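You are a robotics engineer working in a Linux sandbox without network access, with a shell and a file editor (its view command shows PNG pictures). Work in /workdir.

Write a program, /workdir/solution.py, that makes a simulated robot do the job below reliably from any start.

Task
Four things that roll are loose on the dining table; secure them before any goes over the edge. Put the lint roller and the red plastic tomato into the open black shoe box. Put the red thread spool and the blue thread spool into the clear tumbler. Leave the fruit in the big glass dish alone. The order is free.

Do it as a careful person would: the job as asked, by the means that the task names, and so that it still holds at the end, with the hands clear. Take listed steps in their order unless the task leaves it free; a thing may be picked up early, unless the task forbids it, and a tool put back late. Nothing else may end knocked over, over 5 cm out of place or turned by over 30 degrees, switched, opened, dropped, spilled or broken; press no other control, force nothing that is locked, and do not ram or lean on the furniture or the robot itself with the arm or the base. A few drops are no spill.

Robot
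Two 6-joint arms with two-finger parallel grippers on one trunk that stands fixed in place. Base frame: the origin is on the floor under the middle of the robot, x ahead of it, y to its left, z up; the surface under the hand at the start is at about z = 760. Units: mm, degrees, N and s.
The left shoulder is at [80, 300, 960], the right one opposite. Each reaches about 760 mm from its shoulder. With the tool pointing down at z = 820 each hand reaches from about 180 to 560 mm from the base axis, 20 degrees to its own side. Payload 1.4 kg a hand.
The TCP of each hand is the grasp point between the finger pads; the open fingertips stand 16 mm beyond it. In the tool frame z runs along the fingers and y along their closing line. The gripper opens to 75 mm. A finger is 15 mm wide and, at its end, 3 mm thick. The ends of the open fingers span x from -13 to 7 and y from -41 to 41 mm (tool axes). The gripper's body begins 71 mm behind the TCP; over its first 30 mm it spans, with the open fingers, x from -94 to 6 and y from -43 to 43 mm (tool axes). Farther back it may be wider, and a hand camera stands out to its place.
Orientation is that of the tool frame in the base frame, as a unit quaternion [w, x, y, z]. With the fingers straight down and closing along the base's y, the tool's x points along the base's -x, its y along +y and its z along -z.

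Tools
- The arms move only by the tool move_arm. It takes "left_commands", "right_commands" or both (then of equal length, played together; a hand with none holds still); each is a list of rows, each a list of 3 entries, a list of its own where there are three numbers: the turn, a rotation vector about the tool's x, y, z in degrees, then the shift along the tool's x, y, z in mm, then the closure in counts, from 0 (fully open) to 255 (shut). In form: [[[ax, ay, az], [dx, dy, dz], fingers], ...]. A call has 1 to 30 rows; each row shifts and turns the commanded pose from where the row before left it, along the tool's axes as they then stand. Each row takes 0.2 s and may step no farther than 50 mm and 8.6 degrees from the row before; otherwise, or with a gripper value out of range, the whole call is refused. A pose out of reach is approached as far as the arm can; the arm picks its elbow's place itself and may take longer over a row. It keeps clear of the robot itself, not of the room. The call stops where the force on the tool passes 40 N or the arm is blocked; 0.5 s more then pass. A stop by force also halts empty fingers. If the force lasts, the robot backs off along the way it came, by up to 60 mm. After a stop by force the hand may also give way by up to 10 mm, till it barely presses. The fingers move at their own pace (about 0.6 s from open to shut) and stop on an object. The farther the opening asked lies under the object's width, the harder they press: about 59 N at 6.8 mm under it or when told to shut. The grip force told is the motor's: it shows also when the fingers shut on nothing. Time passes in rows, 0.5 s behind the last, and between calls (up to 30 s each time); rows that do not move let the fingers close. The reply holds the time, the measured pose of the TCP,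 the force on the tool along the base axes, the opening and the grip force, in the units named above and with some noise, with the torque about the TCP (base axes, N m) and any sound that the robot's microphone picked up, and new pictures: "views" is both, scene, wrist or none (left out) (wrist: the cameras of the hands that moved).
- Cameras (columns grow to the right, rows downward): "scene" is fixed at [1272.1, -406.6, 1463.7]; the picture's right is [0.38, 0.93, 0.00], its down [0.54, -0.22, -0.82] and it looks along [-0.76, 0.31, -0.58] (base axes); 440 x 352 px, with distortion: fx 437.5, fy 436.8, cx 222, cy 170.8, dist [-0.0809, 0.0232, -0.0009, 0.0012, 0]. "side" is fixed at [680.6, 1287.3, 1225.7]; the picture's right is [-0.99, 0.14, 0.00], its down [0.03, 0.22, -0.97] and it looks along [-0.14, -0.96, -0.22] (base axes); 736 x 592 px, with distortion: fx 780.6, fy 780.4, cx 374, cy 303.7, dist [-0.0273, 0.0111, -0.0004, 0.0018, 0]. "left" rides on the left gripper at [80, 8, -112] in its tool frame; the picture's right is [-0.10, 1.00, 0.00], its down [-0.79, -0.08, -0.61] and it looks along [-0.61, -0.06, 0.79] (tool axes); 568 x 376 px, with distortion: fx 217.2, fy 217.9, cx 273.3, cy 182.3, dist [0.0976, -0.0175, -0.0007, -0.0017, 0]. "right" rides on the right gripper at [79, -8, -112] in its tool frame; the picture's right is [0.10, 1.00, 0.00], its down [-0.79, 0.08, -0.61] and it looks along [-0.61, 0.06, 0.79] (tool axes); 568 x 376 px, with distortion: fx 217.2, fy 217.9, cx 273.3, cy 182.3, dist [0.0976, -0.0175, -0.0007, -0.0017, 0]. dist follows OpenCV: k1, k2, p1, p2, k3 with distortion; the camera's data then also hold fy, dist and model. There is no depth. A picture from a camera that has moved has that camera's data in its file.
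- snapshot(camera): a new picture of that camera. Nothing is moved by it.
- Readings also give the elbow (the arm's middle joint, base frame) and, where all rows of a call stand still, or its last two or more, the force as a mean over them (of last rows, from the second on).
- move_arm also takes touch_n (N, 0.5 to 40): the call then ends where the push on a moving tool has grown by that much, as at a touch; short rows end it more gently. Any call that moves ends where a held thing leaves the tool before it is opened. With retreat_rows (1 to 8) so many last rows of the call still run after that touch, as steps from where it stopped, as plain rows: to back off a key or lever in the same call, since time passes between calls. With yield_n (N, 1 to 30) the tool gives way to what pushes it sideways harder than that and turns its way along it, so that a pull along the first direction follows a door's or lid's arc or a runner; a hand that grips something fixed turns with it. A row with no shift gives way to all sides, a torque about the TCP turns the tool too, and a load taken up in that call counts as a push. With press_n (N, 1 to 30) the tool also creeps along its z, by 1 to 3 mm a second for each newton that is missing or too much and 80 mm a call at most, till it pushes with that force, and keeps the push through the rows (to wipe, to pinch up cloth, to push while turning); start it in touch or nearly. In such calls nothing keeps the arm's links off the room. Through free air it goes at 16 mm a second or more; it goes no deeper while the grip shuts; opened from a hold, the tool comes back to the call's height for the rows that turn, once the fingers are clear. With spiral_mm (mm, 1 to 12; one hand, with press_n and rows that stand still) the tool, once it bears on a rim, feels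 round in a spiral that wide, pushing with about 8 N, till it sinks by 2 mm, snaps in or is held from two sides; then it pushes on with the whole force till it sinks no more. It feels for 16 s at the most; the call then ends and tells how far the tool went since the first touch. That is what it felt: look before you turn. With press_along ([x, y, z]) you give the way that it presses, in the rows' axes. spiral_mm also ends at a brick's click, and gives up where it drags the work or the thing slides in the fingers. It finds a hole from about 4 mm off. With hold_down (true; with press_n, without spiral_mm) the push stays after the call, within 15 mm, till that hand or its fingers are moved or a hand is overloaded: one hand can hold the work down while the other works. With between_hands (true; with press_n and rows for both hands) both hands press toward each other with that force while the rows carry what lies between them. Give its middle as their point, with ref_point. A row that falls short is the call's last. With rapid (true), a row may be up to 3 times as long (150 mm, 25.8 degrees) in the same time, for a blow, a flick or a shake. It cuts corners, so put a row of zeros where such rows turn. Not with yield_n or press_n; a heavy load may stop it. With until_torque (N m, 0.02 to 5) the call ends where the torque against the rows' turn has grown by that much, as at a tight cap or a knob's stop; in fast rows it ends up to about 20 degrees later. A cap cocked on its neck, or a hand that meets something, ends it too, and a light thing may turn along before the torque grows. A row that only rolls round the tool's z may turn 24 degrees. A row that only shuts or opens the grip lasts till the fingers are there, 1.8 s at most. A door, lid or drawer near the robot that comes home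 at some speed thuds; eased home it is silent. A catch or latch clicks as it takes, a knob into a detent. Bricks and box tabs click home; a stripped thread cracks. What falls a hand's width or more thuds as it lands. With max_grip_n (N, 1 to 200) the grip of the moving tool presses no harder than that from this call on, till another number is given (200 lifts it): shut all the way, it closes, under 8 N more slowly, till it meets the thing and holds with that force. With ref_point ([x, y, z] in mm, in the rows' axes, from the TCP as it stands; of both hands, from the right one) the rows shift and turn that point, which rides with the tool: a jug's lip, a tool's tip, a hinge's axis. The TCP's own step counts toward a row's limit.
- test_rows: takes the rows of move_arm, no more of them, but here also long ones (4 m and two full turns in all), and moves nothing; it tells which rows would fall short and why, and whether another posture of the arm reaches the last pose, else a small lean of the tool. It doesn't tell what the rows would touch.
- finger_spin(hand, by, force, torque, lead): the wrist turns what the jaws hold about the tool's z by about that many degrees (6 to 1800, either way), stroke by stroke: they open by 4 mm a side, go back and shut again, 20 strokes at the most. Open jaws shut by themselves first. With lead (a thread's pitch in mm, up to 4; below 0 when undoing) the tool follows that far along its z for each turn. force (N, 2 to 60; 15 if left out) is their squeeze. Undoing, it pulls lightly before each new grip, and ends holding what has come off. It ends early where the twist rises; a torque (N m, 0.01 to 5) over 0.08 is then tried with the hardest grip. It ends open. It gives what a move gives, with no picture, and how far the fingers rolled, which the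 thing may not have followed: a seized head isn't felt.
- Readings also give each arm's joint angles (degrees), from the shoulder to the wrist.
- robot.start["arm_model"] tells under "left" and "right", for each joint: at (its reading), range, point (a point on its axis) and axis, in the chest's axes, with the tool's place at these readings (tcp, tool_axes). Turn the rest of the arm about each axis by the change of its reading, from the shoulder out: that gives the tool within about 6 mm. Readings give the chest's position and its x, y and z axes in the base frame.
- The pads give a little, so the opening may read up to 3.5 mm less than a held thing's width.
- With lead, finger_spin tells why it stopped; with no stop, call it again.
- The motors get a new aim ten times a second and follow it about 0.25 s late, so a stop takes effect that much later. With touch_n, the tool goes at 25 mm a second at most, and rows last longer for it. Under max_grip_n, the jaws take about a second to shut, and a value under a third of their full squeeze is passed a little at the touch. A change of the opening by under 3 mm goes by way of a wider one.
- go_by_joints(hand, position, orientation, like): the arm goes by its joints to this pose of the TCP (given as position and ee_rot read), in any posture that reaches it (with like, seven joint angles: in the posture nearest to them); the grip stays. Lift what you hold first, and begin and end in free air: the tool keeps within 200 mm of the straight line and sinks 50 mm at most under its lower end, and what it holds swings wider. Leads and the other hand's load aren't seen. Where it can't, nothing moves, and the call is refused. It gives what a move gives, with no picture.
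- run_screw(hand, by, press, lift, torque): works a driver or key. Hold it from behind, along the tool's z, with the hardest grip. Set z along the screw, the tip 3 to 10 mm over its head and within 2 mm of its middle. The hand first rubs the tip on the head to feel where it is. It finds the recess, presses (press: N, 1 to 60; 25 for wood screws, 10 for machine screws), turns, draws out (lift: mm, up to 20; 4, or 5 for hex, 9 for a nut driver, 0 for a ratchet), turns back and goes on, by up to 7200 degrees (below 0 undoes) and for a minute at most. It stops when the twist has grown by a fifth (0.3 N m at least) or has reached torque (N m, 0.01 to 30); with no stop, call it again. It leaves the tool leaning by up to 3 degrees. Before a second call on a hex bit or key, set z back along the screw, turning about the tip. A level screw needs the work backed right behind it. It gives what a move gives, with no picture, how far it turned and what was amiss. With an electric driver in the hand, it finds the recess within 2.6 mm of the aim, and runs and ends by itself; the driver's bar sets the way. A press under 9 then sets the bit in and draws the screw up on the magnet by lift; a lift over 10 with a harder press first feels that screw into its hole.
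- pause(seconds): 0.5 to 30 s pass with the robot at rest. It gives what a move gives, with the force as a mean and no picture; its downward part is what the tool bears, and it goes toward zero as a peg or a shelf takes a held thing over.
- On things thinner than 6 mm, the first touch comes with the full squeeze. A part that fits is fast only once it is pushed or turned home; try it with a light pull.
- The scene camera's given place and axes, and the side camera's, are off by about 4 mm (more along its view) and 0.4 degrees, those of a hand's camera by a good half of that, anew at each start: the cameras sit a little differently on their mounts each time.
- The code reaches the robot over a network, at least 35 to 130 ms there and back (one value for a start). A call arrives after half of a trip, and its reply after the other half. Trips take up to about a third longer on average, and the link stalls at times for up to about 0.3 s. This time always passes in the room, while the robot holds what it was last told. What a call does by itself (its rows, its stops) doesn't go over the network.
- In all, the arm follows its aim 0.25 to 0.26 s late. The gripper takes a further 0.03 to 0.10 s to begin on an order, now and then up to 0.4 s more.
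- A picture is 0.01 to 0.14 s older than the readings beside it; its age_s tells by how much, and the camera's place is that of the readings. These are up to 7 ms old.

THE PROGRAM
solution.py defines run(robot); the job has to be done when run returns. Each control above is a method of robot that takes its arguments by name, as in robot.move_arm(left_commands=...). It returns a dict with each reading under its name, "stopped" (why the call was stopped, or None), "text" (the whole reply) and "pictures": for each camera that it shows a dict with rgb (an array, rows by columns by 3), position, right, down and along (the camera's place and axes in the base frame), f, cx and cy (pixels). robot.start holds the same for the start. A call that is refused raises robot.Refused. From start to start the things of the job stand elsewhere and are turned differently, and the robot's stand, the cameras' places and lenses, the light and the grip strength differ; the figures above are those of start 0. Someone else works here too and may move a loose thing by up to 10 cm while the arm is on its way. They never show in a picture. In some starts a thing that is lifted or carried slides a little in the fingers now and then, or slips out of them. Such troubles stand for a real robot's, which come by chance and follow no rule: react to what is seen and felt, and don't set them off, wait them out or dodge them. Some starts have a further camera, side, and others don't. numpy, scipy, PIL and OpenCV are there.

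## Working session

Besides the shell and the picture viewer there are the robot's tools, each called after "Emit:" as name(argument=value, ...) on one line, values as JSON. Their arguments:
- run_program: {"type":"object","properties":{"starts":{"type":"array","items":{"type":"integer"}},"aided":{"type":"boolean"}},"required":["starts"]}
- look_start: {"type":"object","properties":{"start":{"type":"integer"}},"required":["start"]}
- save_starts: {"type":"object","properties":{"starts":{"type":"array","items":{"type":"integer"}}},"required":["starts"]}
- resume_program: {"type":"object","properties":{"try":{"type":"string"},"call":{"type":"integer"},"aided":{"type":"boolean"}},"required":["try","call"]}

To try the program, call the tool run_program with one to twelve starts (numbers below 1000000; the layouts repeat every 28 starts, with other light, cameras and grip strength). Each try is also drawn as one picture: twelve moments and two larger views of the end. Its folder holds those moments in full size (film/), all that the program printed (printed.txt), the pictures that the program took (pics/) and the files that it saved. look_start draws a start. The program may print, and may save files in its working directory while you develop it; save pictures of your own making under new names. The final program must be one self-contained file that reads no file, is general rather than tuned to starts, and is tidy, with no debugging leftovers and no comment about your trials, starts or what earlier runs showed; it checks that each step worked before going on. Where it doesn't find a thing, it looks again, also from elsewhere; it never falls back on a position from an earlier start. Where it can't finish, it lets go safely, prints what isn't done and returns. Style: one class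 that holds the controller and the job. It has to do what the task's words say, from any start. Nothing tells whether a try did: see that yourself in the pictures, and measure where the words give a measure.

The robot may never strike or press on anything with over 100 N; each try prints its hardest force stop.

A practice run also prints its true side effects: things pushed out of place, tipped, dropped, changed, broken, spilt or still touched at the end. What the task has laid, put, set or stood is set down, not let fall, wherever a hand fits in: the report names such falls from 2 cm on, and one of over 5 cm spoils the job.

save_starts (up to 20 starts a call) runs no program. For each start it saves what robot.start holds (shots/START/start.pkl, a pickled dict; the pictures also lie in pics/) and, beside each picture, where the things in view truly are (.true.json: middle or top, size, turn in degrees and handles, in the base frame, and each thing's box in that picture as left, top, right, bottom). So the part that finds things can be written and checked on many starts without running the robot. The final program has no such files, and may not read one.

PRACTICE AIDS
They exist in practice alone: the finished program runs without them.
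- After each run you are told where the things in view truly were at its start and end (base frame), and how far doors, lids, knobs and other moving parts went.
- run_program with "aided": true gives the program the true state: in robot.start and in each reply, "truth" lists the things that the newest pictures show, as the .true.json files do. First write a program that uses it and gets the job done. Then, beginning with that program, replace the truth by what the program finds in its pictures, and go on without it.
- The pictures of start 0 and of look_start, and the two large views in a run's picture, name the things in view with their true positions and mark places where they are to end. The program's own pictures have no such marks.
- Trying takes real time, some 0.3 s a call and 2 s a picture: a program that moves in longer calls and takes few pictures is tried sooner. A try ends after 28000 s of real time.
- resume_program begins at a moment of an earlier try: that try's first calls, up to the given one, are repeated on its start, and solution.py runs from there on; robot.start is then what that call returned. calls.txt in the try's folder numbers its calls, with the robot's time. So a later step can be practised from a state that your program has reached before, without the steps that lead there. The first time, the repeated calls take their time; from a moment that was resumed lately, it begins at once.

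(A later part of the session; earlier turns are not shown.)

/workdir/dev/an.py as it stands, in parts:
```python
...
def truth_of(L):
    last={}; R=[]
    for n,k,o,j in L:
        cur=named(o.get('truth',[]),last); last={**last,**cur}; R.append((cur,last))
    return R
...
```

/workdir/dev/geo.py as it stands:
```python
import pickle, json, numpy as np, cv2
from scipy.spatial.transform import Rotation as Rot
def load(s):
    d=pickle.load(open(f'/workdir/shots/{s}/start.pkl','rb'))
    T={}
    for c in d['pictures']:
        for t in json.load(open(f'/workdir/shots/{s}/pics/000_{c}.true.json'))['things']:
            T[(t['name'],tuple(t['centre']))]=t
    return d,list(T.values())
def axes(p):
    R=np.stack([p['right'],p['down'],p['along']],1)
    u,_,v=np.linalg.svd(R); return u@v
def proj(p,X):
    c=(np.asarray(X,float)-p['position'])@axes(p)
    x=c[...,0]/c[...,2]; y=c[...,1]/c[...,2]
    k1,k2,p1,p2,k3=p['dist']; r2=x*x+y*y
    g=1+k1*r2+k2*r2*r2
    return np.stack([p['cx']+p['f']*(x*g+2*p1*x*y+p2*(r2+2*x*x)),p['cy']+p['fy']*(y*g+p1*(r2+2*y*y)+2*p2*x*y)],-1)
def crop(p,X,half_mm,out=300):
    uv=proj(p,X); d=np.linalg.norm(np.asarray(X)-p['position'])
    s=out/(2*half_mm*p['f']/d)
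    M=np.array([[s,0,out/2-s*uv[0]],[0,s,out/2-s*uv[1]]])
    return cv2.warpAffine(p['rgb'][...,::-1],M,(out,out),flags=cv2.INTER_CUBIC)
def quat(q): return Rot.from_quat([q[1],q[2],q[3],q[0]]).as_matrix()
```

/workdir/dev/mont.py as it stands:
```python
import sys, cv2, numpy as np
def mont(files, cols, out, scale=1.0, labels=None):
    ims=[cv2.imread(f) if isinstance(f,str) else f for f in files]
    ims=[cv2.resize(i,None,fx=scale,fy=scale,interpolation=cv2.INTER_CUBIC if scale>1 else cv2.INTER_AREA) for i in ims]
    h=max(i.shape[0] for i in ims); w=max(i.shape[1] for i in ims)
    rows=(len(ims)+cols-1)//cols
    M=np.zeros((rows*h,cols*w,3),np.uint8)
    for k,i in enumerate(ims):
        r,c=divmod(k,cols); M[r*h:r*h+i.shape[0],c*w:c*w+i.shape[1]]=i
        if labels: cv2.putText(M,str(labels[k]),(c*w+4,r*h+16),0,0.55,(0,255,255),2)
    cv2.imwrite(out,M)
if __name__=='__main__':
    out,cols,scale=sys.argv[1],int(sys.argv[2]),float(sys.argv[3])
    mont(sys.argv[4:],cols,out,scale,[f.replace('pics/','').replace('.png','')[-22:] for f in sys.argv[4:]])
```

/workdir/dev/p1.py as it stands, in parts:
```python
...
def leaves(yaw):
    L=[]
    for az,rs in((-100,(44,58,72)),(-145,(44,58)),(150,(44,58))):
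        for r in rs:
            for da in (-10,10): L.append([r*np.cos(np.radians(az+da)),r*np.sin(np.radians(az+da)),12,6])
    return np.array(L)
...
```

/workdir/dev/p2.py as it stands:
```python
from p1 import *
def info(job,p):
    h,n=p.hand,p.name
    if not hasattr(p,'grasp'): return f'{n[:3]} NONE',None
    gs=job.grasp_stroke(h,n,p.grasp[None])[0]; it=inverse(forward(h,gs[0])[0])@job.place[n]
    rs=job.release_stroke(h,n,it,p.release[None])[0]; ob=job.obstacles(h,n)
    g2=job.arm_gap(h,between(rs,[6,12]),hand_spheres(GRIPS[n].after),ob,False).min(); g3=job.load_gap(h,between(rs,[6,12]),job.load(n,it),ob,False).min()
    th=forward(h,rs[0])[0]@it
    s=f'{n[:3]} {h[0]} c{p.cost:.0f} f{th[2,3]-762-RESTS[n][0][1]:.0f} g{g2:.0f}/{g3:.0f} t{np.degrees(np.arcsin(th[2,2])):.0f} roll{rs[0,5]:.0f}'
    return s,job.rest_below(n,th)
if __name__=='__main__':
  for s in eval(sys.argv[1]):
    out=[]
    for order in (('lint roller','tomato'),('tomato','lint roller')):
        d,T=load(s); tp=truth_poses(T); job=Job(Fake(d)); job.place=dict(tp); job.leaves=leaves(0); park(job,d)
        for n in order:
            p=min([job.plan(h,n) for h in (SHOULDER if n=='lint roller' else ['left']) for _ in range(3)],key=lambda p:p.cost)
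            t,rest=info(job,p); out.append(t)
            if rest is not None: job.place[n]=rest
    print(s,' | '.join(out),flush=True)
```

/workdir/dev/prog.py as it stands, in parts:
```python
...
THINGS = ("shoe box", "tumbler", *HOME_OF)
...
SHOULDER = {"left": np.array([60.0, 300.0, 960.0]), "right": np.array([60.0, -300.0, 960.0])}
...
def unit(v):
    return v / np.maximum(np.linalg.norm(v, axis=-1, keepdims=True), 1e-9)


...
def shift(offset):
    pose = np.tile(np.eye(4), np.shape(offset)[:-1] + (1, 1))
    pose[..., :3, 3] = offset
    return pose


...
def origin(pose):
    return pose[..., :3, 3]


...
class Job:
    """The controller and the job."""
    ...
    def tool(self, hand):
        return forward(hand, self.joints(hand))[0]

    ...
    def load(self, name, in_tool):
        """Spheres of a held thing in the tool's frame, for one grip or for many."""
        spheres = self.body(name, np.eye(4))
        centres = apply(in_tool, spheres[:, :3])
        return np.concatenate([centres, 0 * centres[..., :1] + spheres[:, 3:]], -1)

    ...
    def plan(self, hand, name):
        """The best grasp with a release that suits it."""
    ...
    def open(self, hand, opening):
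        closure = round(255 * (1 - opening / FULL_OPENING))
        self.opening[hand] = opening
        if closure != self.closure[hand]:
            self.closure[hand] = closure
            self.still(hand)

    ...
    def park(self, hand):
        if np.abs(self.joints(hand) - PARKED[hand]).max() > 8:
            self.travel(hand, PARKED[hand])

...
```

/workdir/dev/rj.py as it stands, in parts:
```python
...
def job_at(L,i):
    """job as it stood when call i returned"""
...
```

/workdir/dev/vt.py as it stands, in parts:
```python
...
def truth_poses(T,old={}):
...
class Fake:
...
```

```bash
cd /workdir/dev; export OMP_NUM_THREADS=1; python3 an.py 007_start10 | cut -c1-150 | head -70
```

```text
== 007_start10
[18] pick HITCH the red spool is not where it was
[23] pick HITCH the red spool is not where it was
[28] pick HITCH the red spool is not where it was
[33] pick HITCH the red spool is not where it was
[38] pick HITCH the red spool is not where it was
[43] pick HITCH the red spool is not where it was
[48] pick HITCH the red spool is not where it was
[62] pick red spool err [-0.1 -0.4  0.9  0.2  1.5 -1.7] 1.9s
[70] release red  r at [ 593.9 -251.   854.3] tilt 46
[71]  red spool moved [70..71] [  9.  -1. -67.] to [ 605. -255.  786.] yaw -56.0
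[93] pick blue spool err [-0.4  0.1  0.4  0.3  1.6 -2. ] 1.4s
[101] release blue r at [ 594.2 -249.   836.5] tilt 57
[102]  blue spool moved [101..102] [ 10.   7. -45.] to [ 597. -245.  796.] yaw 54.0
[116] pick lint roller err [-0.4  0.   0.3  0.3  1.4 -1.9] 2.5s
[129] release lint r at [716.8 -26.  835.3] tilt -13
[130]  lint roller moved [129..130] [  9.  11. -31.] to [729. -14. 789.] yaw 178.0
[145] pick tomato err [ 1.1  0.7 -0.5  2.8 -0.2  1.3] 1.3s
[155] release toma l at [650.9  78.5 797.5] tilt 57
[156]  tomato moved [155..156] [  0. -11.  -2.] to [652.  87. 796.] yaw -130.0
[166]  tomato moved [165..166] [ 9. -9.  1.] to [663.  78. 797.] yaw -141.0
[166]  shoe box moved [165..166] [ 5. -8.  0.] to [772. -45. 818.] yaw 20.0
[166]  lint roller moved [165..166] [ 5. -9.  0.] to [734. -23. 789.] yaw 179.0
[169]  tomato moved [168..169] [-2. -7. -2.] to [662.  70. 795.] yaw -139.0
[169]  shoe box moved [168..169] [ 3. -5.  0.] to [775. -51. 818.] yaw 21.0
[169]  lint roller moved [168..169] [ 2. -5.  0.] to [736. -30. 789.] yaw -180.0
[169]  !! shoe box est [760.1 -27.5 759.5] true [775. -51. 818.]
[169]  !! lint roller est [720.9  -6.9 788.5] true [736. -30. 789.]
[171] pick HITCH the tomato has moved
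[185]  tomato moved [184..185] [ 8. -6.  2.] to [669.  63. 798.] yaw -132.0
[185]  shoe box moved [184..185] [ 5. -7.  0.] to [780. -59. 818.] yaw 22.0
[185]  lint roller moved [184..185] [ 5. -8.  0.] to [741. -38. 789.] yaw -179.0
[185]  !! lint roller est [726.6 -14.  784.8] true [741. -38. 789.]
[186]  tomato moved [185..186] [ 0. -4. -1.] to [669.  59. 797.] yaw -129.0
[186]  lint roller moved [185..186] [ 1. -3.  0.] to [742. -41. 789.] yaw -179.0
[189]  tomato moved [188..189] [-2. -1. -1.] to [666.  57. 797.] yaw -129.0
[191]  tomato moved [190..191] [-3. -5.  0.] to [663.  52. 797.] yaw -127.0
[191]  shoe box moved [190..191] [ 3. -4.  0.] to [785. -67. 818.] yaw 23.0
[191]  lint roller moved [190..191] [ 3. -3.  0.] to [746. -45. 789.] yaw -176.0
[194] pick tomato err [ 1.1  1.  -0.8  4.3  0.9  0.4] 2.2s
[205] settle HITCH the arm is held up
[205] deliver HITCH the arm is held up
[206]  shoe box moved [205..206] [-6.  1.  0.] to [779. -66. 818.] yaw 22.0
[206]  lint roller moved [205..206] [-5.  1.  0.] to [740. -44. 789.] yaw -177.0
[213] settle HITCH the arm is held up
[213] deliver HITCH the arm is held up
[214]  shoe box moved [213..214] [-6.  0.  0.] to [773. -67. 818.] yaw 22.0
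[214]  lint roller moved [213..214] [-5.  0.  0.] to [735. -45. 789.] yaw -177.0
[225] settle HITCH the arm is held up
[225] deliver HITCH the arm is held up
[226]  shoe box moved [225..226] [-3.  0.  0.] to [770. -67. 818.] yaw 21.0
[226]  lint roller moved [225..226] [-3.  0.  0.] to [732. -45. 789.] yaw -178.0
[226] route HITCH no clear way
[233]  shoe box moved [232..233] [-4. -1.  0.] to [766. -68. 818.] yaw 21.0
[233]  lint roller moved [232..233] [-4.  0.  0.] to [728. -45. 789.] yaw -178.0
[235]  shoe box moved [234..235] [ 7. -4.  0.] to [773. -72. 818.] yaw 22.0
[235]  lint roller moved [234..235] [ 7. -5.  0.] to [735. -50. 789.] yaw -177.0
[235] settle HITCH the arm is held up
[235] deliver HITCH the arm is held up
[236]  shoe box moved [235..236] [-17.  -1.   0.] to [756. -73. 818.] yaw 19.0
[236]  lint roller moved [235..236] [-16.   1.   0.] to [719. -49. 789.] yaw -179.0
[247] settle HITCH the arm is held up
[247] deliver HITCH the arm is held up
[248]  shoe box moved [247..248] [-8.  0.  0.] to [748. -74. 818.] yaw 18.0
[248]  lint roller moved [247..248] [-7.  1.  0.] to [712. -49. 789.] yaw 179.0
[248]  !! lint roller est [733.9 -34.9 787.4] true [712. -49. 789.]
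[259]  shoe box moved [258..259] [ 5. -3.  0.] to [750. -77. 818.] yaw 18.0
[259]  lint roller moved [258..259] [ 5. -3.  0.] to [714. -52. 789.] yaw 180.0
[259] settle HITCH the arm is held up
[259] deliver HITCH the arm is held up
```

View /workdir/runs/007_start10/film.png

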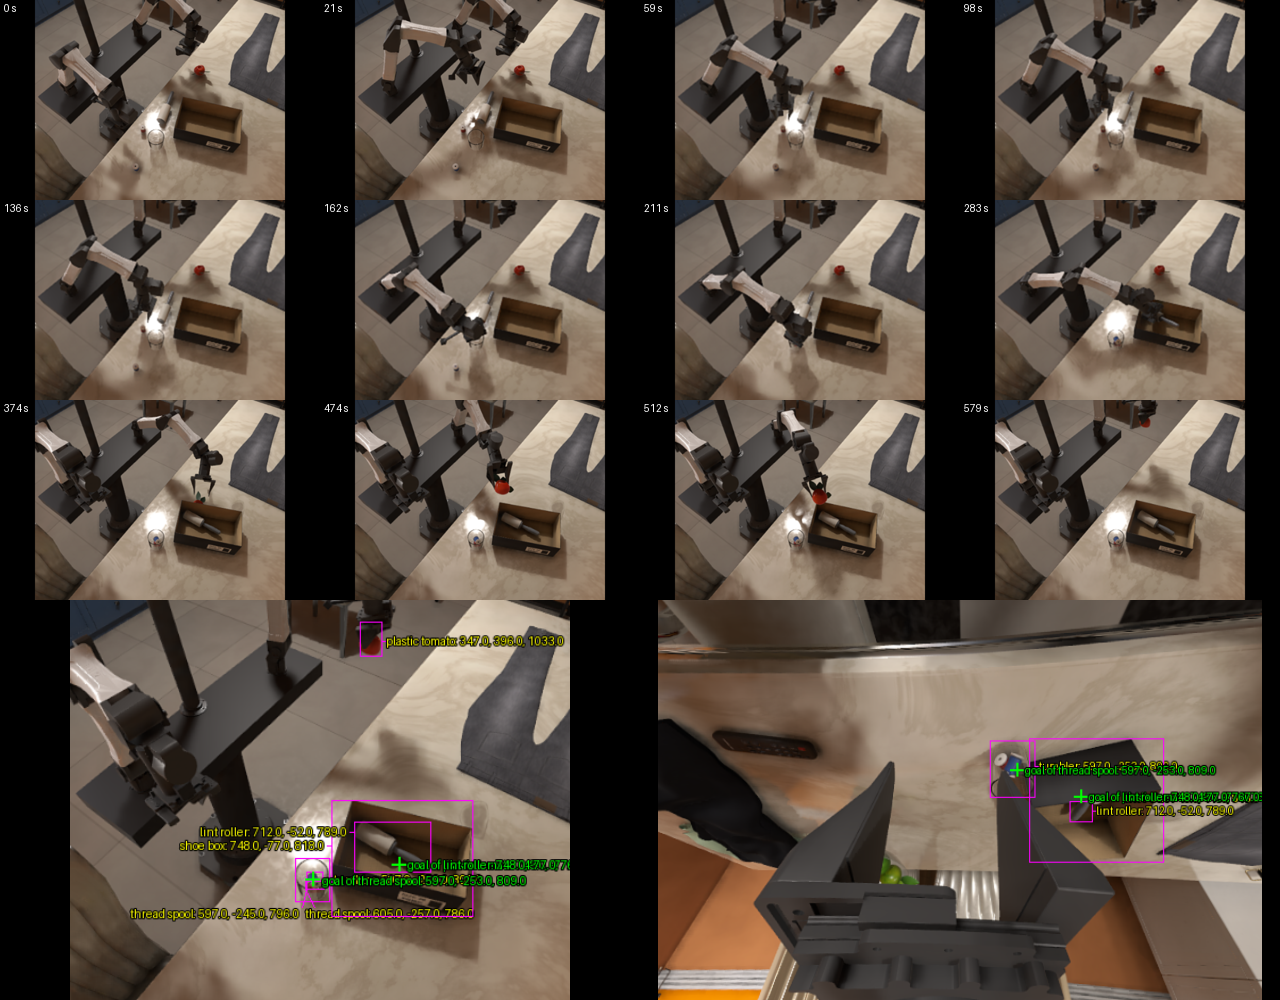

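```bash
cd /workdir/dev; export OMP_NUM_THREADS=1; cat p1.py vt.py | head -90; cat > lay.py <<'E'
from p1 import *
for s in range(28):
    d,T=load(s); tp=truth_poses(T); b=tp['shoe box']
    print(s,'box',origin(b)[:2].round(),round(np.degrees(np.arctan2(b[1,0],b[0,0]))),*[f'{n[:3]} {origin(tp[n])[:2].round()}' for n in THINGS[1:]])
E
python3 lay.py
```

```text
from vt import *
def leaves(yaw):
    L=[]
    for az,rs in((-100,(44,58,72)),(-145,(44,58)),(150,(44,58))):
        for r in rs:
            for da in (-10,10): L.append([r*np.cos(np.radians(az+da)),r*np.sin(np.radians(az+da)),12,6])
    return np.array(L)
def park(job,d):
    job.reading=dict(d)
    for h,sg in(('left',1),('right',-1)):
        T=forward(h,np.array([sg*25,5,100,70,0,0.]))[0]; q=Rotation.from_matrix(T[:3,:3]).as_quat()
        job.reading[h+'_position']=origin(T); job.reading[h+'_ee_rot']=[q[3],*q[:3]]
if __name__=='__main__':
  for s in eval(sys.argv[1]):
    d,T=load(s); tp=truth_poses(T); job=Job(Fake(d)); job.place=dict(tp); job.leaves=leaves(0); park(job,d)
    for n in sys.argv[2].split(',') if len(sys.argv)>2 else HOME_OF:
        t=time.time(); P=[job.plan(h,n) for h in (SHOULDER if n=='lint roller' else ['left'] if n=='tomato' else ['right'])]; p=min(P,key=lambda p:p.cost); h=p.hand
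        if not hasattr(p,'grasp'): print(s,n,'NONE',p.cost); continue
        gs=job.grasp_stroke(h,n,p.grasp[None])[0]; it=inverse(forward(h,gs[0])[0])@job.place[n]
        rs=job.release_stroke(h,n,it,p.release[None])[0]; ob=job.obstacles(h,n)
        g1=job.arm_gap(h,between(gs,[6,6]),hand_spheres(GRIPS[n].before),ob,False).min(); g2=job.arm_gap(h,between(rs,[6,12]),hand_spheres(GRIPS[n].after),ob,False).min()
        g3=job.load_gap(h,between(rs,[6,12]),job.load(n,it),ob,False).min()
        th=forward(h,rs[0])[0]@it
        print(s,n[:4],h[0],np.round([q.cost for q in P],1),'g',p.grasp[1:4].round(0),'r',p.release[1:5].round(0),f'gaps {g1:.0f} {g2:.0f} {g3:.0f} fall {th[2,3]-760-FLOOR[HOME_OF[n]]-RESTS[n][0][1]:.0f} tilt {np.degrees(np.arcsin(th[2,2])):.0f} elb {rs[:,2].min():.0f} roll {gs[0,5]:.0f} {rs[0,5]:.0f} t{time.time()-t:.0f}')
        th=th.copy(); th[2,3]=760+FLOOR[HOME_OF[n]]+RESTS[n][0][1]
        if n=='lint roller': th=shift(origin(th))@turn(2,np.degrees(np.arctan2(th[1,2],th[0,2])))@LYING
        if 'spool' in n: th=shift(origin(th))
        job.place[n]=th; job.inside[n]=HOME_OF[n]
import sys,time; sys.path.insert(0,'/workdir/dev')
import pickle, json
from prog import *
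import prog
from mont import mont
from geo import load
np.set_printoptions(suppress=True,linewidth=200,precision=1)
def truth_poses(T,old={}):
    out={};sp=[t for t in T if t['name']=='thread spool']
    for t in T:
        c=np.array(t['centre'],float)
        if t['name']=='shoe box': out['shoe box']=shift(c*[1,1,0]+[0,0,760])@turn(2,float(t['yaw']))
        if t['name']=='tumbler': out['tumbler']=shift(c*[1,1,0]+[0,0,760])
        if t['name']=='lint roller': out['lint roller']=shift(c)@turn(2,float(t['yaw']))@LYING
        if t['name']=='plastic tomato': out['tomato']=shift(c+[0,0,-4])@turn(2,float(t['yaw']))@shift(np.array([10,21,0.]))
    if len(sp)==2:
        for t,n in zip(sp,('red spool','blue spool')): out[n]=shift(np.array(t['centre'])+[0,0,.5])
    return out
class Fake:
    def __init__(s,start): s.start=start
def draw(job,view,items,sc=1,im=None):
    im=cv2.resize(view.picture['rgb'][...,::-1].copy(),None,fx=sc,fy=sc,interpolation=cv2.INTER_CUBIC)
    for c in cv2.findContours(view.free,cv2.RETR_LIST,cv2.CHAIN_APPROX_SIMPLE)[0]: cv2.polylines(im,[(c*sc).astype(np.int32)],True,(255,128,0))
    for name,pose,col,txt in items:
        P,N,K,S,F=job.outline(view,name,pose[None]); uv=job.project(view,P[0,S[0]])
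        for u in uv: cv2.circle(im,tuple(((u+.5)*sc*16-8).astype(int)),14,col,-1,cv2.LINE_AA,4)
        if txt and len(uv): cv2.putText(im,txt,tuple((uv.min(0)*sc-[0,3]).astype(int)),0,.4,col)
    return im
0 box [702.  62.] 146 tum [ 704. -250.] lin [467.  73.] tom [504. 344.] red [ 460. -139.] blu [ 441. -404.]
1 box [678.  74.] -155 tum [ 519. -331.] lin [383. 101.] tom [458. 423.] red [451. -57.] blu [ 439. -124.]
2 box [710. -17.] 88 tum [ 528. -217.] lin [454.  56.] tom [498. 347.] red [ 454. -326.] blu [ 582. -359.]
3 box [771.  29.] 3 tum [ 735. -166.] lin [501. 136.] tom [457. 380.] red [553. -27.] blu [ 534. -310.]
4 box [686. 131.] 12 tum [ 656. -266.] lin [438.  60.] tom [508. 465.] red [ 556. -133.] blu [ 444. -216.]
5 box [722.  94.] -9 tum [ 746. -221.] lin [484.  91.] tom [562. 293.] red [550. -75.] blu [ 539. -317.]
6 box [704.  46.] 179 tum [ 695. -197.] lin [479.  99.] tom [519. 338.] red [453. -62.] blu [ 599. -280.]
7 box [708. -31.] 158 tum [ 448. -286.] lin [466. -31.] tom [522. 309.] red [ 446. -179.] blu [ 565. -378.]
8 box [710.  55.] 178 tum [ 571. -147.] lin [438.  30.] tom [430. 233.] red [ 488. -119.] blu [ 443. -220.]
9 box [591.  19.] 174 tum [ 563. -195.] lin [385.  81.] tom [423. 435.] red [ 383. -175.] blu [ 422. -355.]
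10 box [767. -37.] 18 tum [ 597. -253.] lin [523. -42.] tom [548. 303.] red [ 497. -231.] blu [ 590. -410.]
11 box [755. 141.] -126 tum [ 660. -158.] lin [542. 158.] tom [429. 360.] red [493. -61.] blu [ 526. -126.]
12 box [636.  16.] 67 tum [ 502. -277.] lin [416.   7.] tom [495. 388.] red [ 448. -189.] blu [ 395. -155.]
13 box [696.  67.] -175 tum [ 585. -189.] lin [449. 120.] tom [508. 369.] red [ 455. -173.] blu [ 512. -286.]
14 box [718. 118.] -53 tum [ 675. -178.] lin [432.  16.] tom [448. 428.] red [ 450. -173.] blu [ 540. -381.]
15 box [729.  -1.] 171 tum [ 477. -281.] lin [459.  19.] tom [411. 234.] red [ 549. -197.] blu [ 460. -414.]
16 box [755.  97.] -167 tum [685. -99.] lin [439.  21.] tom [483. 474.] red [ 434. -192.] blu [ 593. -131.]
17 box [712. -31.] -110 tum [ 522. -375.] lin [460. -16.] tom [619. 253.] red [ 554. -248.] blu [ 502. -203.]
18 box [757.  41.] -11 tum [ 579. -340.] lin [537.  71.] tom [515. 356.] red [ 574. -117.] blu [ 511. -104.]
19 box [760.  75.] -179 tum [ 757. -290.] lin [486.  57.] tom [483. 377.] red [518. -77.] blu [ 596. -244.]
20 box [742.  64.] 175 tum [ 665. -225.] lin [497. -35.] tom [553. 333.] red [ 480. -242.] blu [ 657. -345.]
21 box [633.  35.] -118 tum [ 620. -242.] lin [420.  42.] tom [374. 307.] red [ 430. -223.] blu [ 472. -303.]
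22 box [721.  56.] 10 tum [ 556. -330.] lin [470.  56.] tom [517. 356.] red [ 494. -214.] blu [ 558. -234.]
23 box [730. 149.] -14 tum [ 664. -118.] lin [507. 175.] tom [551. 398.] red [503. -78.] blu [ 515. -137.]
24 box [665.  56.] -39 tum [ 655. -242.] lin [430.  80.] tom [569. 355.] red [ 475. -159.] blu [ 567. -277.]
25 box [690. -23.] -28 tum [ 498. -355.] lin [430.  30.] tom [550. 278.] red [ 518. -225.] blu [ 472. -152.]
26 box [682. -34.] -9 tum [ 645. -255.] lin [447.  12.] tom [531. 334.] red [ 452. -203.] blu [ 434. -354.]
27 box [703. 144.] -55 tum [ 657. -194.] lin [433. 100.] tom [433. 362.] red [ 437. -221.] blu [ 541. -273.]
```

```bash
cd /workdir/dev; export OMP_NUM_THREADS=1; cat > p3.py <<'E'
from p2 import *
pull=float(sys.argv[2])
for s in eval(sys.argv[1]):
    out=[]
    for order in (('lint roller','tomato'),('tomato','lint roller')):
        d,T=load(s); tp=truth_poses(T); job=Job(Fake(d)); job.place=dict(tp); job.leaves=leaves(0); park(job,d)
        b=tp['shoe box']; job.place['shoe box']=shift(pull*unit((np.array([60,150,0])-origin(b))*[1,1,0]))@b
        for n in order:
            p=min([job.plan(h,n) for h in (SHOULDER if n=='lint roller' else ['left']) for _ in range(2)],key=lambda p:p.cost)
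            t,rest=info(job,p); out.append(t)
            if rest is not None: job.place[n]=rest
    print(s,pull,' | '.join(out),flush=True)
E
(timeout 570 python3 p3.py "[10,17,2,3,18,19,11,7]" 0 > p3_0.txt &  timeout 570 python3 p3.py "[10,17,2,3,18,19,11,7]" 38 > p3_38.txt; wait); cat p3_0.txt p3_38.txt
```

```text
10 0.0 lin r c29 f40 g6/8 t-25 roll-9 | tom l c38 f47 g5/11 t65 roll28 | tom l c36 f42 g3/20 t67 roll42 | lin r c57 f43 g5/4 t34 roll-65
17 0.0 lin r c9 f13 g8/28 t11 roll-26 | tom l c40 f46 g4/9 t61 roll-1 | tom l c19 f28 g5/27 t59 roll-1 | lin r c12 f22 g6/10 t19 roll79
2 0.0 lin r c11 f22 g9/11 t5 roll-70 | tom l c12 f24 g8/13 t67 roll-35 | tom l c11 f22 g8/20 t49 roll-21 | lin r c22 f30 g8/6 t23 roll54
3 0.0 lin l c27 f33 g5/8 t27 roll-56 | tom l c33 f42 g6/7 t43 roll-41 | tom l c11 f26 g8/17 t77 roll-29 | lin r c53 f41 g6/10 t32 roll-71
18 0.0 lin l c23 f35 g6/10 t-22 roll-43 | tom l c14 f27 g8/7 t64 roll65 | tom l c7 f14 g8/19 t77 roll-16 | lin r c48 f43 g4/12 t33 roll98
19 0.0 lin l c15 f25 g6/10 t-12 roll-31 | tom l c22 f31 g6/6 t52 roll72 | tom l c7 f12 g9/26 t70 roll-23 | lin l c31 f35 g7/10 t28 roll-101
11 0.0 lin l c21 f32 g3/11 t-20 roll56 | tom l c10 f21 g7/9 t79 roll13 | tom l c7 f18 g8/21 t85 roll21 | lin l c29 f40 g4/9 t-24 roll54
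7 0.0 lin r c5 f11 g10/20 t4 roll-110 | tom l c9 f12 g9/15 t60 roll-12 | tom l c6 f12 g8/23 t74 roll-7 | lin r c14 f26 g9/9 t22 roll-83
10 38.0 lin r c23 f30 g8/9 t24 roll100 | tom l c13 f26 g7/8 t70 roll-41 | tom l c11 f25 g7/34 t67 roll42 | lin r c28 f36 g7/7 t19 roll104
17 38.0 lin r c4 f6 g13/28 t10 roll-46 | tom l c16 f28 g8/9 t66 roll-18 | tom l c9 f18 g8/21 t64 roll-2 | lin r c9 f18 g9/9 t17 roll79
2 38.0 lin r c3 f10 g10/24 t1 roll105 | tom l c6 f11 g10/18 t71 roll-24 | tom l c5 f12 g9/22 t75 roll-24 | lin r c4 f10 g8/10 t6 roll108
3 38.0 lin l c13 f24 g7/31 t17 roll-36 | tom l c8 f13 g9/9 t76 roll61 | tom l c5 f12 g9/19 t84 roll-30 | lin l c16 f21 g5/10 t18 roll-2
18 38.0 lin r c86 f17 g7/23 t11 roll54 | tom l c8 f13 g10/10 t58 roll-88 | tom l c4 f6 g10/23 t87 roll-11 | lin r c112 f41 g4/8 t7 roll-33
19 38.0 lin l c4 f12 g10/13 t-0 roll112 | tom l c5 f6 g12/20 t70 roll-20 | tom l c5 f9 g15/26 t78 roll-24 | lin l c18 f32 g5/10 t-17 roll101
11 38.0 lin l c52 f7 g12/22 t7 roll-44 | tom l c9 f15 g9/10 t54 roll-64 | tom l c4 f6 g15/22 t68 roll-40 | lin l c92 f49 g8/2 t-15 roll72
7 38.0 lin r c4 f2 g11/17 t8 roll-107 | tom l c6 f9 g18/14 t56 roll-96 | tom l c5 f7 g15/24 t83 roll-7 | lin r c9 f18 g9/13 t17 roll-85
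```

```bash
cd /workdir/dev; export OMP_NUM_THREADS=1; python3 an.py 007_start17 | cut -c1-150 | head -50; awk -F'[][]' '$2>=108 && $2<=140' ../runs/007_start17/events.txt | grep -v "observe " | cut -c1-170
```

```text
== 007_start17
[1]  !! tumbler est [847.9 572.3 760.1] true [ 522. -375.  806.]
[22] pick red spool err [ 0.2 -0.3  1.  -0.7  0.6 -0.8] 1.7s
[29] release red  r at [ 511.2 -367.8  840.1] tilt 71
[30]  red spool moved [29..30] [  7.   4. -38.] to [ 520. -368.  797.] yaw -121.0
[31]  red spool moved [30..31] [  2.  -9. -11.] to [ 522. -377.  786.] yaw -100.0
[41]  blue spool moved [40..41] [ 29. -59.   0.] to [ 531. -262.  781.] yaw 92.0
[41]  !! blue spool est [ 502.1 -198.3  781.6] true [ 531. -262.  781.]
[43] pick HITCH the blue spool has moved
[59]  blue spool moved [58..59] [2. 2. 1.] to [ 533. -260.  782.] yaw 92.0
[62] pick blue spool err [ 0.2 -0.3  0.8 -0.4  0.9 -1.2] 1.7s
[69] release blue r at [ 523.8 -368.1  835.1] tilt 51
[70]  red spool moved [69..70] [ -1. -10.   0.] to [ 521. -387.  786.] yaw -94.0
[70]  blue spool moved [69..70] [ -7.  -5. -39.] to [ 519. -374.  796.] yaw 27.0
[82]  tomato moved [81..82] [-4.  3. -4.] to [592. 252. 792.] yaw -60.0
[83]  tomato moved [82..83] [ 2. -1.  1.] to [594. 251. 793.] yaw -59.0
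[86]  tomato moved [85..86] [ 5. -3.  2.] to [598. 248. 794.] yaw -57.0
[90] pick tomato err [-0.7  0.3  0.4  0.1  3.5 -0.1] 1.5s
[99] release toma l at [740.2  26.9 819.5] tilt 61
[100]  tomato moved [99..100] [  3.   5. -23.] to [726.  45. 788.] yaw -121.0
[102]  tomato moved [101..102] [-1.  2. -2.] to [725.  47. 786.] yaw -124.0
[117] pick lint roller err [-0.7  0.5 -0.   0.8  4.  -0.2] 1.2s
[122]  shoe box moved [121..122] [ 2. -2.  0.] to [714. -33. 818.] yaw -109.0
[122] settle HITCH the arm is held up
[122] deliver HITCH the arm is held up
[123]  shoe box moved [122..123] [-3.  1.  0.] to [711. -32. 818.] yaw -110.0
[128] settle HITCH the arm is held up
[128] deliver HITCH the arm is held up
[131] release lint l at [460.7 -22.1 797.1] tilt -2
[132]  lint roller moved [131..132] [-1.  3.  0.] to [464. -23. 785.] yaw 90.0
[132] STOP None reach
[151] pick lint roller err [ 0.3 -0.1  0.8 -0.4  0.4 -1.6] 3.5s
[160] release lint r at [735.8 -89.7 812.6] tilt 22
[161]  tomato moved [160..161] [-3. 18.  0.] to [720.  64. 786.] yaw -125.0
[161]  lint roller moved [160..161] [ 15.  -1. -23.] to [752. -91. 789.] yaw 80.0
[165]  !! lint roller est [246.7 576.1 784.9] true [753. -92. 789.]
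[108] follow left [454.3 111.4 867.6] miss [0.9 0.1 0.6] F[3.5, -0.2, -0.7] w75.0 0.0s
[109] revise_grasp [-218.  -44.    4.    6.    1.    7.    4.] 0.3s
[110] follow left [460.3 106.5 818.1] miss [-0.9 -1.4 -0.4] F[-4.7, 0.0, 1.4] w75.0 0.0s
[110] settle [-0.9 -1.4 -0.4 -0.2  0.  -0.1] 0.0s
[111] revise_grasp [-219.  -44.    4.    6.   -0.    6.    3.] 0.3s
[112] follow left [456.4  76.9 788.4] miss [-1.4  0.8  1.1] F[-5.6, 1.0, 5.1] w75.0 0.0s
[112] settle [-1.4  0.8  1.1 -0.4 -0.1  0. ] 0.0s
[113] settle [ 0.1  1.1  1.2 -0.3 -0.2  0. ] 0.0s
[116] follow left [458.2 106.1 821.7] miss [-0.8 -0.9  1.9] F[-0.2, -0.6, -4.0] w49.3 0.0s
[117] observe_held [60.9  0.9 64.6] [-72.3  -2.  -69. ] 0.0s
[117] pick lint roller err [-0.7  0.5 -0.   0.8  4.  -0.2] 1.2s
[117] revise_release True [-18.  63. -60. -47. -36.  -0.  61.  39.  13.  -4.] gap 7 0.8s
[117] route left 22 0.3s
[118] follow left [698.3  49.5 992.8] miss [-1.3  0.   2.8] F[-2.0, 0.1, -2.4] w48.7 0.0s
[120] observe_held [61.2 -0.6 70. ] [-70.5  -2.6 -70.9] 0.0s
[120] revise_release False [-19.  63. -60. -54. -40.   0.  60.  38.  13.  -2.] gap 7 0.3s
[121] follow left [697.2  46.6 993. ] miss [-1.2  0.8  0.5] F[-7.7, 2.3, 0.4] w48.7 0.0s
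[122] follow left [744.6  34.  940.4] miss [12.   4.  50.9] F[-15.3, 3.7, 3.5] w48.7 0.0s
[122] settle HITCH the arm is held up
[122] deliver HITCH the arm is held up
[123] follow left [696.9  45.8 993.7] miss [-1.5 -0.   1.1] F[8.7, -2.2, -1.9] w48.7 0.0s
[123] revise_release True [-19.  63. -60. -53. -40.   0.  60.  29.  10.  -1.] gap 7 0.9s
[123] route left 13 0.0s
[124] follow left [ 704.7   41.5 1003.5] miss [-2.  -1.2 10.2] F[-4.9, 1.4, 0.3] w48.7 0.0s
[126] observe_held [58.9 -0.7 73.3] [-70.2  -2.1 -71.2] 0.0s
[126] revise_release False [-19.  63. -60. -53. -41.   0.  61.  28.   9.  -0.] gap 6 0.3s
[127] follow left [704.8  41.  999.3] miss [-1.6 -0.9  5.6] F[2.3, -0.5, -1.1] w48.7 0.0s
[128] follow left [743.2  34.  941.3] miss [11.3  4.  52.6] F[-14.2, 4.2, 4.1] w48.7 0.0s
[128] settle HITCH the arm is held up
[128] deliver HITCH the arm is held up
[129] follow left [705.2  42.1 994.7] miss [-1.1  0.1  1. ] F[10.9, -2.8, -1.1] w48.7 0.0s
[129] route left 22 0.3s
[130] follow left [454.1 111.  873.4] miss [0.8 0.8 3.6] F[-2.5, -0.1, -2.7] w48.7 0.0s
[131] follow left [460.3  71.7 803.5] miss [ 3.4 -4.2 16.2] F[-5.3, 0.6, 4.6] w48.7 0.0s
[131] release lint l at [460.7 -22.1 797.1] tilt -2
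[132] STOP None reach
[134] follow left [444.8 110.4 851.2] miss [ -8.5   0.2 -18.6] F[7.1, -0.3, -2.6] w65.8 0.0s
[135] viewpoint left [462.1 -18.9 783.8] [-12.  17. 107.  30. -33. -79.] c0.4 0.0s
[135] viewpoint right [462.1 -18.9 783.8] [19. 23. 83. 56. 15. 38.] c0.5 0.0s
[135] route left 13 0.0s
[136] follow left [424.5  91.7 928.4] miss [ -7.5   0.6 -15.9] F[4.8, 0.4, -0.5] w65.8 0.0s
[137] plan left lint roller 56.4 [-117.   34.    0.    6.    5.   16.   -4.] [-141.  -18.   40.    5.   17.   -0.  -36.   55.   16.    6.] 2.3s
[137] plan right lint roller 15.9 [150.  32.  -0.   5. -18.  68.   4.] [ 69.  62. -40. -47. -43.   0.  87.  45.  -4.  18.] 2.3s
[137] plan right lint roller 16.9 [ 47.  32.   1.   5. -21.  44.  -6.] [ 68.  63. -39. -46. -40.  -0.  63.  14.  23.  22.] 2.4s
[137] plan right lint roller 22.6 [143.  21.  -1.   1. -15.  18.  11.] [ 52.  59. -46. -23. -46.   1.  53.  52.   7.   5.] 2.5s
[137] choose lint roller right 16 9.4s
[137] route left 25 0.0s
[138] follow left [ 322.6  407.4 1018.6] miss [ -7.5  -1.7 -13.7] F[0.2, -2.2, -3.3] w65.8 0.0s
[139] route right 28 0.0s
[140] follow right [409.6 -20.8 858.7] miss [-2.4  0.2 -4.2] F[-0.9, -1.2, 2.4] w74.8 0.0s
```

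```bash
cd /workdir/dev; export OMP_NUM_THREADS=1; python3 rj.py 007_start17 "[122]"; cat > tmp.py <<'E'
from rj import *
L=pickle.load(open('/workdir/runs/007_start17/log.pkl','rb')); R=truth_of(L)
for i in (117,118,120,121,122,123,127,128):
    job=job_at(L,i); t=R[i][0].get('lint roller'); P=job.tool('left')@job.held.pose
    print(i,'est',origin(P),P[:3,2]*100,'true',t and (t['centre'],t['yaw'],t['size']), 'box est',origin(job.place['shoe box']),np.degrees(np.arctan2(job.place['shoe box'][1,0],job.place['shoe box'][0,0])), R[i][0].get('shoe box',{}).get('centre'))
print(L[122][2]['text'][:900])
E
python3 tmp.py; cat show.py; python3 show.py 1.2 "007_start17:[117,120,126]"; ls ../runs/007_start17/film
```

```text
122 left rows 10 t 269.4
   [ 699.1   42.5 1003.6] [-12.  57.  66. -35. -30. -59.] gap 62 sphere [130.3   1.9 139.4  11. ] in box [-96. -53. 177.]
   [702.4  41.7 998.1] [-12.  58.  65. -34. -30. -59.] gap 55 sphere [130.3   1.9 139.4  11. ] in box [-95. -56. 170.]
   [708.3  40.3 987. ] [-12.  60.  62. -31. -30. -59.] gap 41 sphere [130.3   1.9 139.4  11. ] in box [-94. -61. 156.]
   [713.7  38.8 975.8] [-12.  62.  58. -28. -29. -58.] gap 27 sphere [130.3   1.9 139.4  11. ] in box [-93. -65. 142.]
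   [718.7  36.4 964.4] [-13.  65.  55. -25. -29. -58.] gap 17 sphere [130.3   1.9 139.4  11. ] in box [-93. -68. 128.]
   [723.1  34.2 952.8] [-13.  67.  51. -23. -29. -57.] gap 11 sphere [130.3   1.9 139.4  11. ] in box [-94. -71. 114.]
   [726.9  32.3 940.9] [-13.  70.  48. -20. -29. -57.] gap 9 sphere [130.3   1.9 139.4  11. ] in box [-94. -73. 100.]
   [729.9  30.5 928.8] [-13.  72.  44. -17. -29. -57.] gap 8 sphere [130.3   1.9 139.4  11. ] in box [-95. -74.  85.]
   [732.3  28.8 916.5] [-13.  75.  41. -15. -29. -56.] gap 7 sphere [130.3   1.9 139.4  11. ] in box [-95. -75.  71.]
   [733.9  27.3 904.1] [-13.  77.  37. -12. -29. -56.] gap 8 sphere [130.3   1.9 139.4  11. ] in box [-96. -74.  56.]
   [734.4  26.7 897.8] [-13.  79.  35. -11. -29. -56.] gap 8 sphere [130.3   1.9 139.4  11. ] in box [-96. -74.  48.]
117 est [458.6  17.7 817.4] [ -0.8 100.   -1.3] true ([459.0, 11.0, 816.0], 89.0, [216.0, 40.0, 40.0]) box est [712.2 -25.2 760.4] 70.11415326333822 [712.0, -31.0, 818.0]
118 est [711.9 -31.8 959.9] [-10.8  91.1  39.8] true ([730.0, -39.0, 965.0], 105.0, [216.0, 40.0, 40.0]) box est [712.2 -25.2 760.4] 70.14647723399011 [712.0, -31.0, 818.0]
120 est [712.  -31.7 959.7] [-10.8  91.1  39.8] true ([730.0, -39.0, 965.0], 105.0, [216.0, 40.0, 40.0]) box est [712.4 -25.4 760.4] 69.96887726789875 [712.0, -31.0, 818.0]
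121 est [713.8 -39.2 961.5] [-13.   91.2  39. ] true ([729.0, -42.0, 968.0], 104.0, [216.0, 40.0, 40.0]) box est [712.2 -25.7 760.3] 70.02807201802648 [712.0, -31.0, 818.0]
122 est [760.9 -49.8 903.6] [-12.3  88.8  44.3] true ([777.0, -52.0, 911.0], 105.0, [216.0, 40.0, 40.0]) box est [712.2 -25.7 760.3] 70.02807201802648 [714.0, -33.0, 818.0]
123 est [713.4 -39.9 961.9] [-12.9  91.   39.3] true ([728.0, -46.0, 965.0], 104.0, [216.0, 40.0, 40.0]) box est [712.2 -25.7 760.3] 70.02807201802648 [711.0, -32.0, 818.0]
127 est [722.3 -44.7 965. ] [-9.9 90.1 42.3] true ([734.0, -48.0, 968.0], 103.0, [216.0, 40.0, 40.0]) box est [712.2 -26.3 760.3] 70.18395164323705 [711.0, -32.0, 818.0]
128 est [763.3 -50.4 905.1] [-12.3  88.9  44.1] true ([776.0, -52.0, 911.0], 105.0, [216.0, 40.0, 40.0]) box est [712.2 -26.3 760.3] 70.18395164323705 [712.0, -33.0, 818.0]
time_s: 269.4
left_position: [739.7, 35.6, 950.4]
left_ee_rot: [0.425, -0.102, 0.726, -0.531]
left_contact_force: [-15.3, 3.7, 3.5]
left_wrist_torque: [-0.42, -0.27, 0.12]
left_gripper_width: 48.7
left_finger_force: 51.7
left_joint angles: [12.0, 75.5, 0.0, 36.1, -16.6, 58.7, 56.7]
left_elbow: [330.0, 243.0, 1026.0]
right_position: [349.0, -343.3, 1036.1]
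right_ee_rot: [0.143, 0.082, 0.986, -0.017]
right_contact_force: [1.0, 0.0, 1.4]
right_wrist_torque: [0.01, 0.03, 0.02]
right_gripper_width: 35.8
right_finger_force: 0.0
right_joint angles: [-8.2, 0.0, 0.0, 91.1, 72.4, 91.0, 1.2]
right_elbow: [80.2, -302.9, 1224.2]
left joints allow a turn about the tool's z of: [170.0, -60.0]
chest position: [-0.0, -0.0, 960.0]
chest axes: [[1.0, 0.0, 0.0], [0.0, 1.0, 0.0], [0.0, 0.0, 1.0]]
from rj import *
def pic(L,i,sc=1,cam=None):
    o=L[i][2]; cam=cam or list(o['pictures'])[0]; job=job_at(L,i); j2=job_at(L,min(i+1,len(L)-1)); job.place=j2.place; job.state=j2.state; job.leaves=j2.leaves
    v0=job.view_of(cam,L[0][2]['pictures'][cam]) if 0 else None
    v=job.view_of(cam,o['pictures'][cam]); it=[(n,P,(0,255,0),'') for n,P in job.place.items()]
    if j2.held and j2.held.hand==cam: it.append((j2.held.name,job.tool(cam)@j2.held.pose,(0,255,255),''))
    im=draw(job,v,it,sc)
    T=job.place.get('tomato')
    if j2.held and j2.held.name=='tomato': T=job.tool(j2.held.hand)@j2.held.pose
    if T is not None and len(job.leaves):
        for u in job.project(v,apply(T,job.leaves[:,:3])): cv2.circle(im,tuple((u*sc).astype(int)),3,(255,0,255))
    return im
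if __name__=='__main__':
    ims=[];lab=[]
    for a in sys.argv[2:]:
        run,idx=a.split(':'); L=pickle.load(open(glob.glob(f'/workdir/runs/{run}*')[0]+'/log.pkl','rb'))
        idx=eval(idx)
        for i in idx:
            if L[i][2].get('pictures'): ims.append(pic(L,i)); lab.append(i)
    mont(ims,3 if len(ims)>4 else 2,'m1.png',float(sys.argv[1]),lab)
00_0s.png
01_16s.png
02_45s.png
03_58s.png
04_83s.png
05_105s.png
06_127s.png
07_186s.png
08_215s.png
09_264s.png
10_307s.png
11_360s.png
numpy/_core/fromnumeric.py:3860: RuntimeWarning: Mean of empty slice.
  return _methods._mean(a, axis=axis, dtype=dtype,
numpy/_core/_methods.py:144: RuntimeWarning: invalid value encountered in divide
  ret = ret.dtype.type(ret / rcount)
numpy/_core/_methods.py:136: RuntimeWarning: invalid value encountered in divide
  ret = um.true_divide(
```

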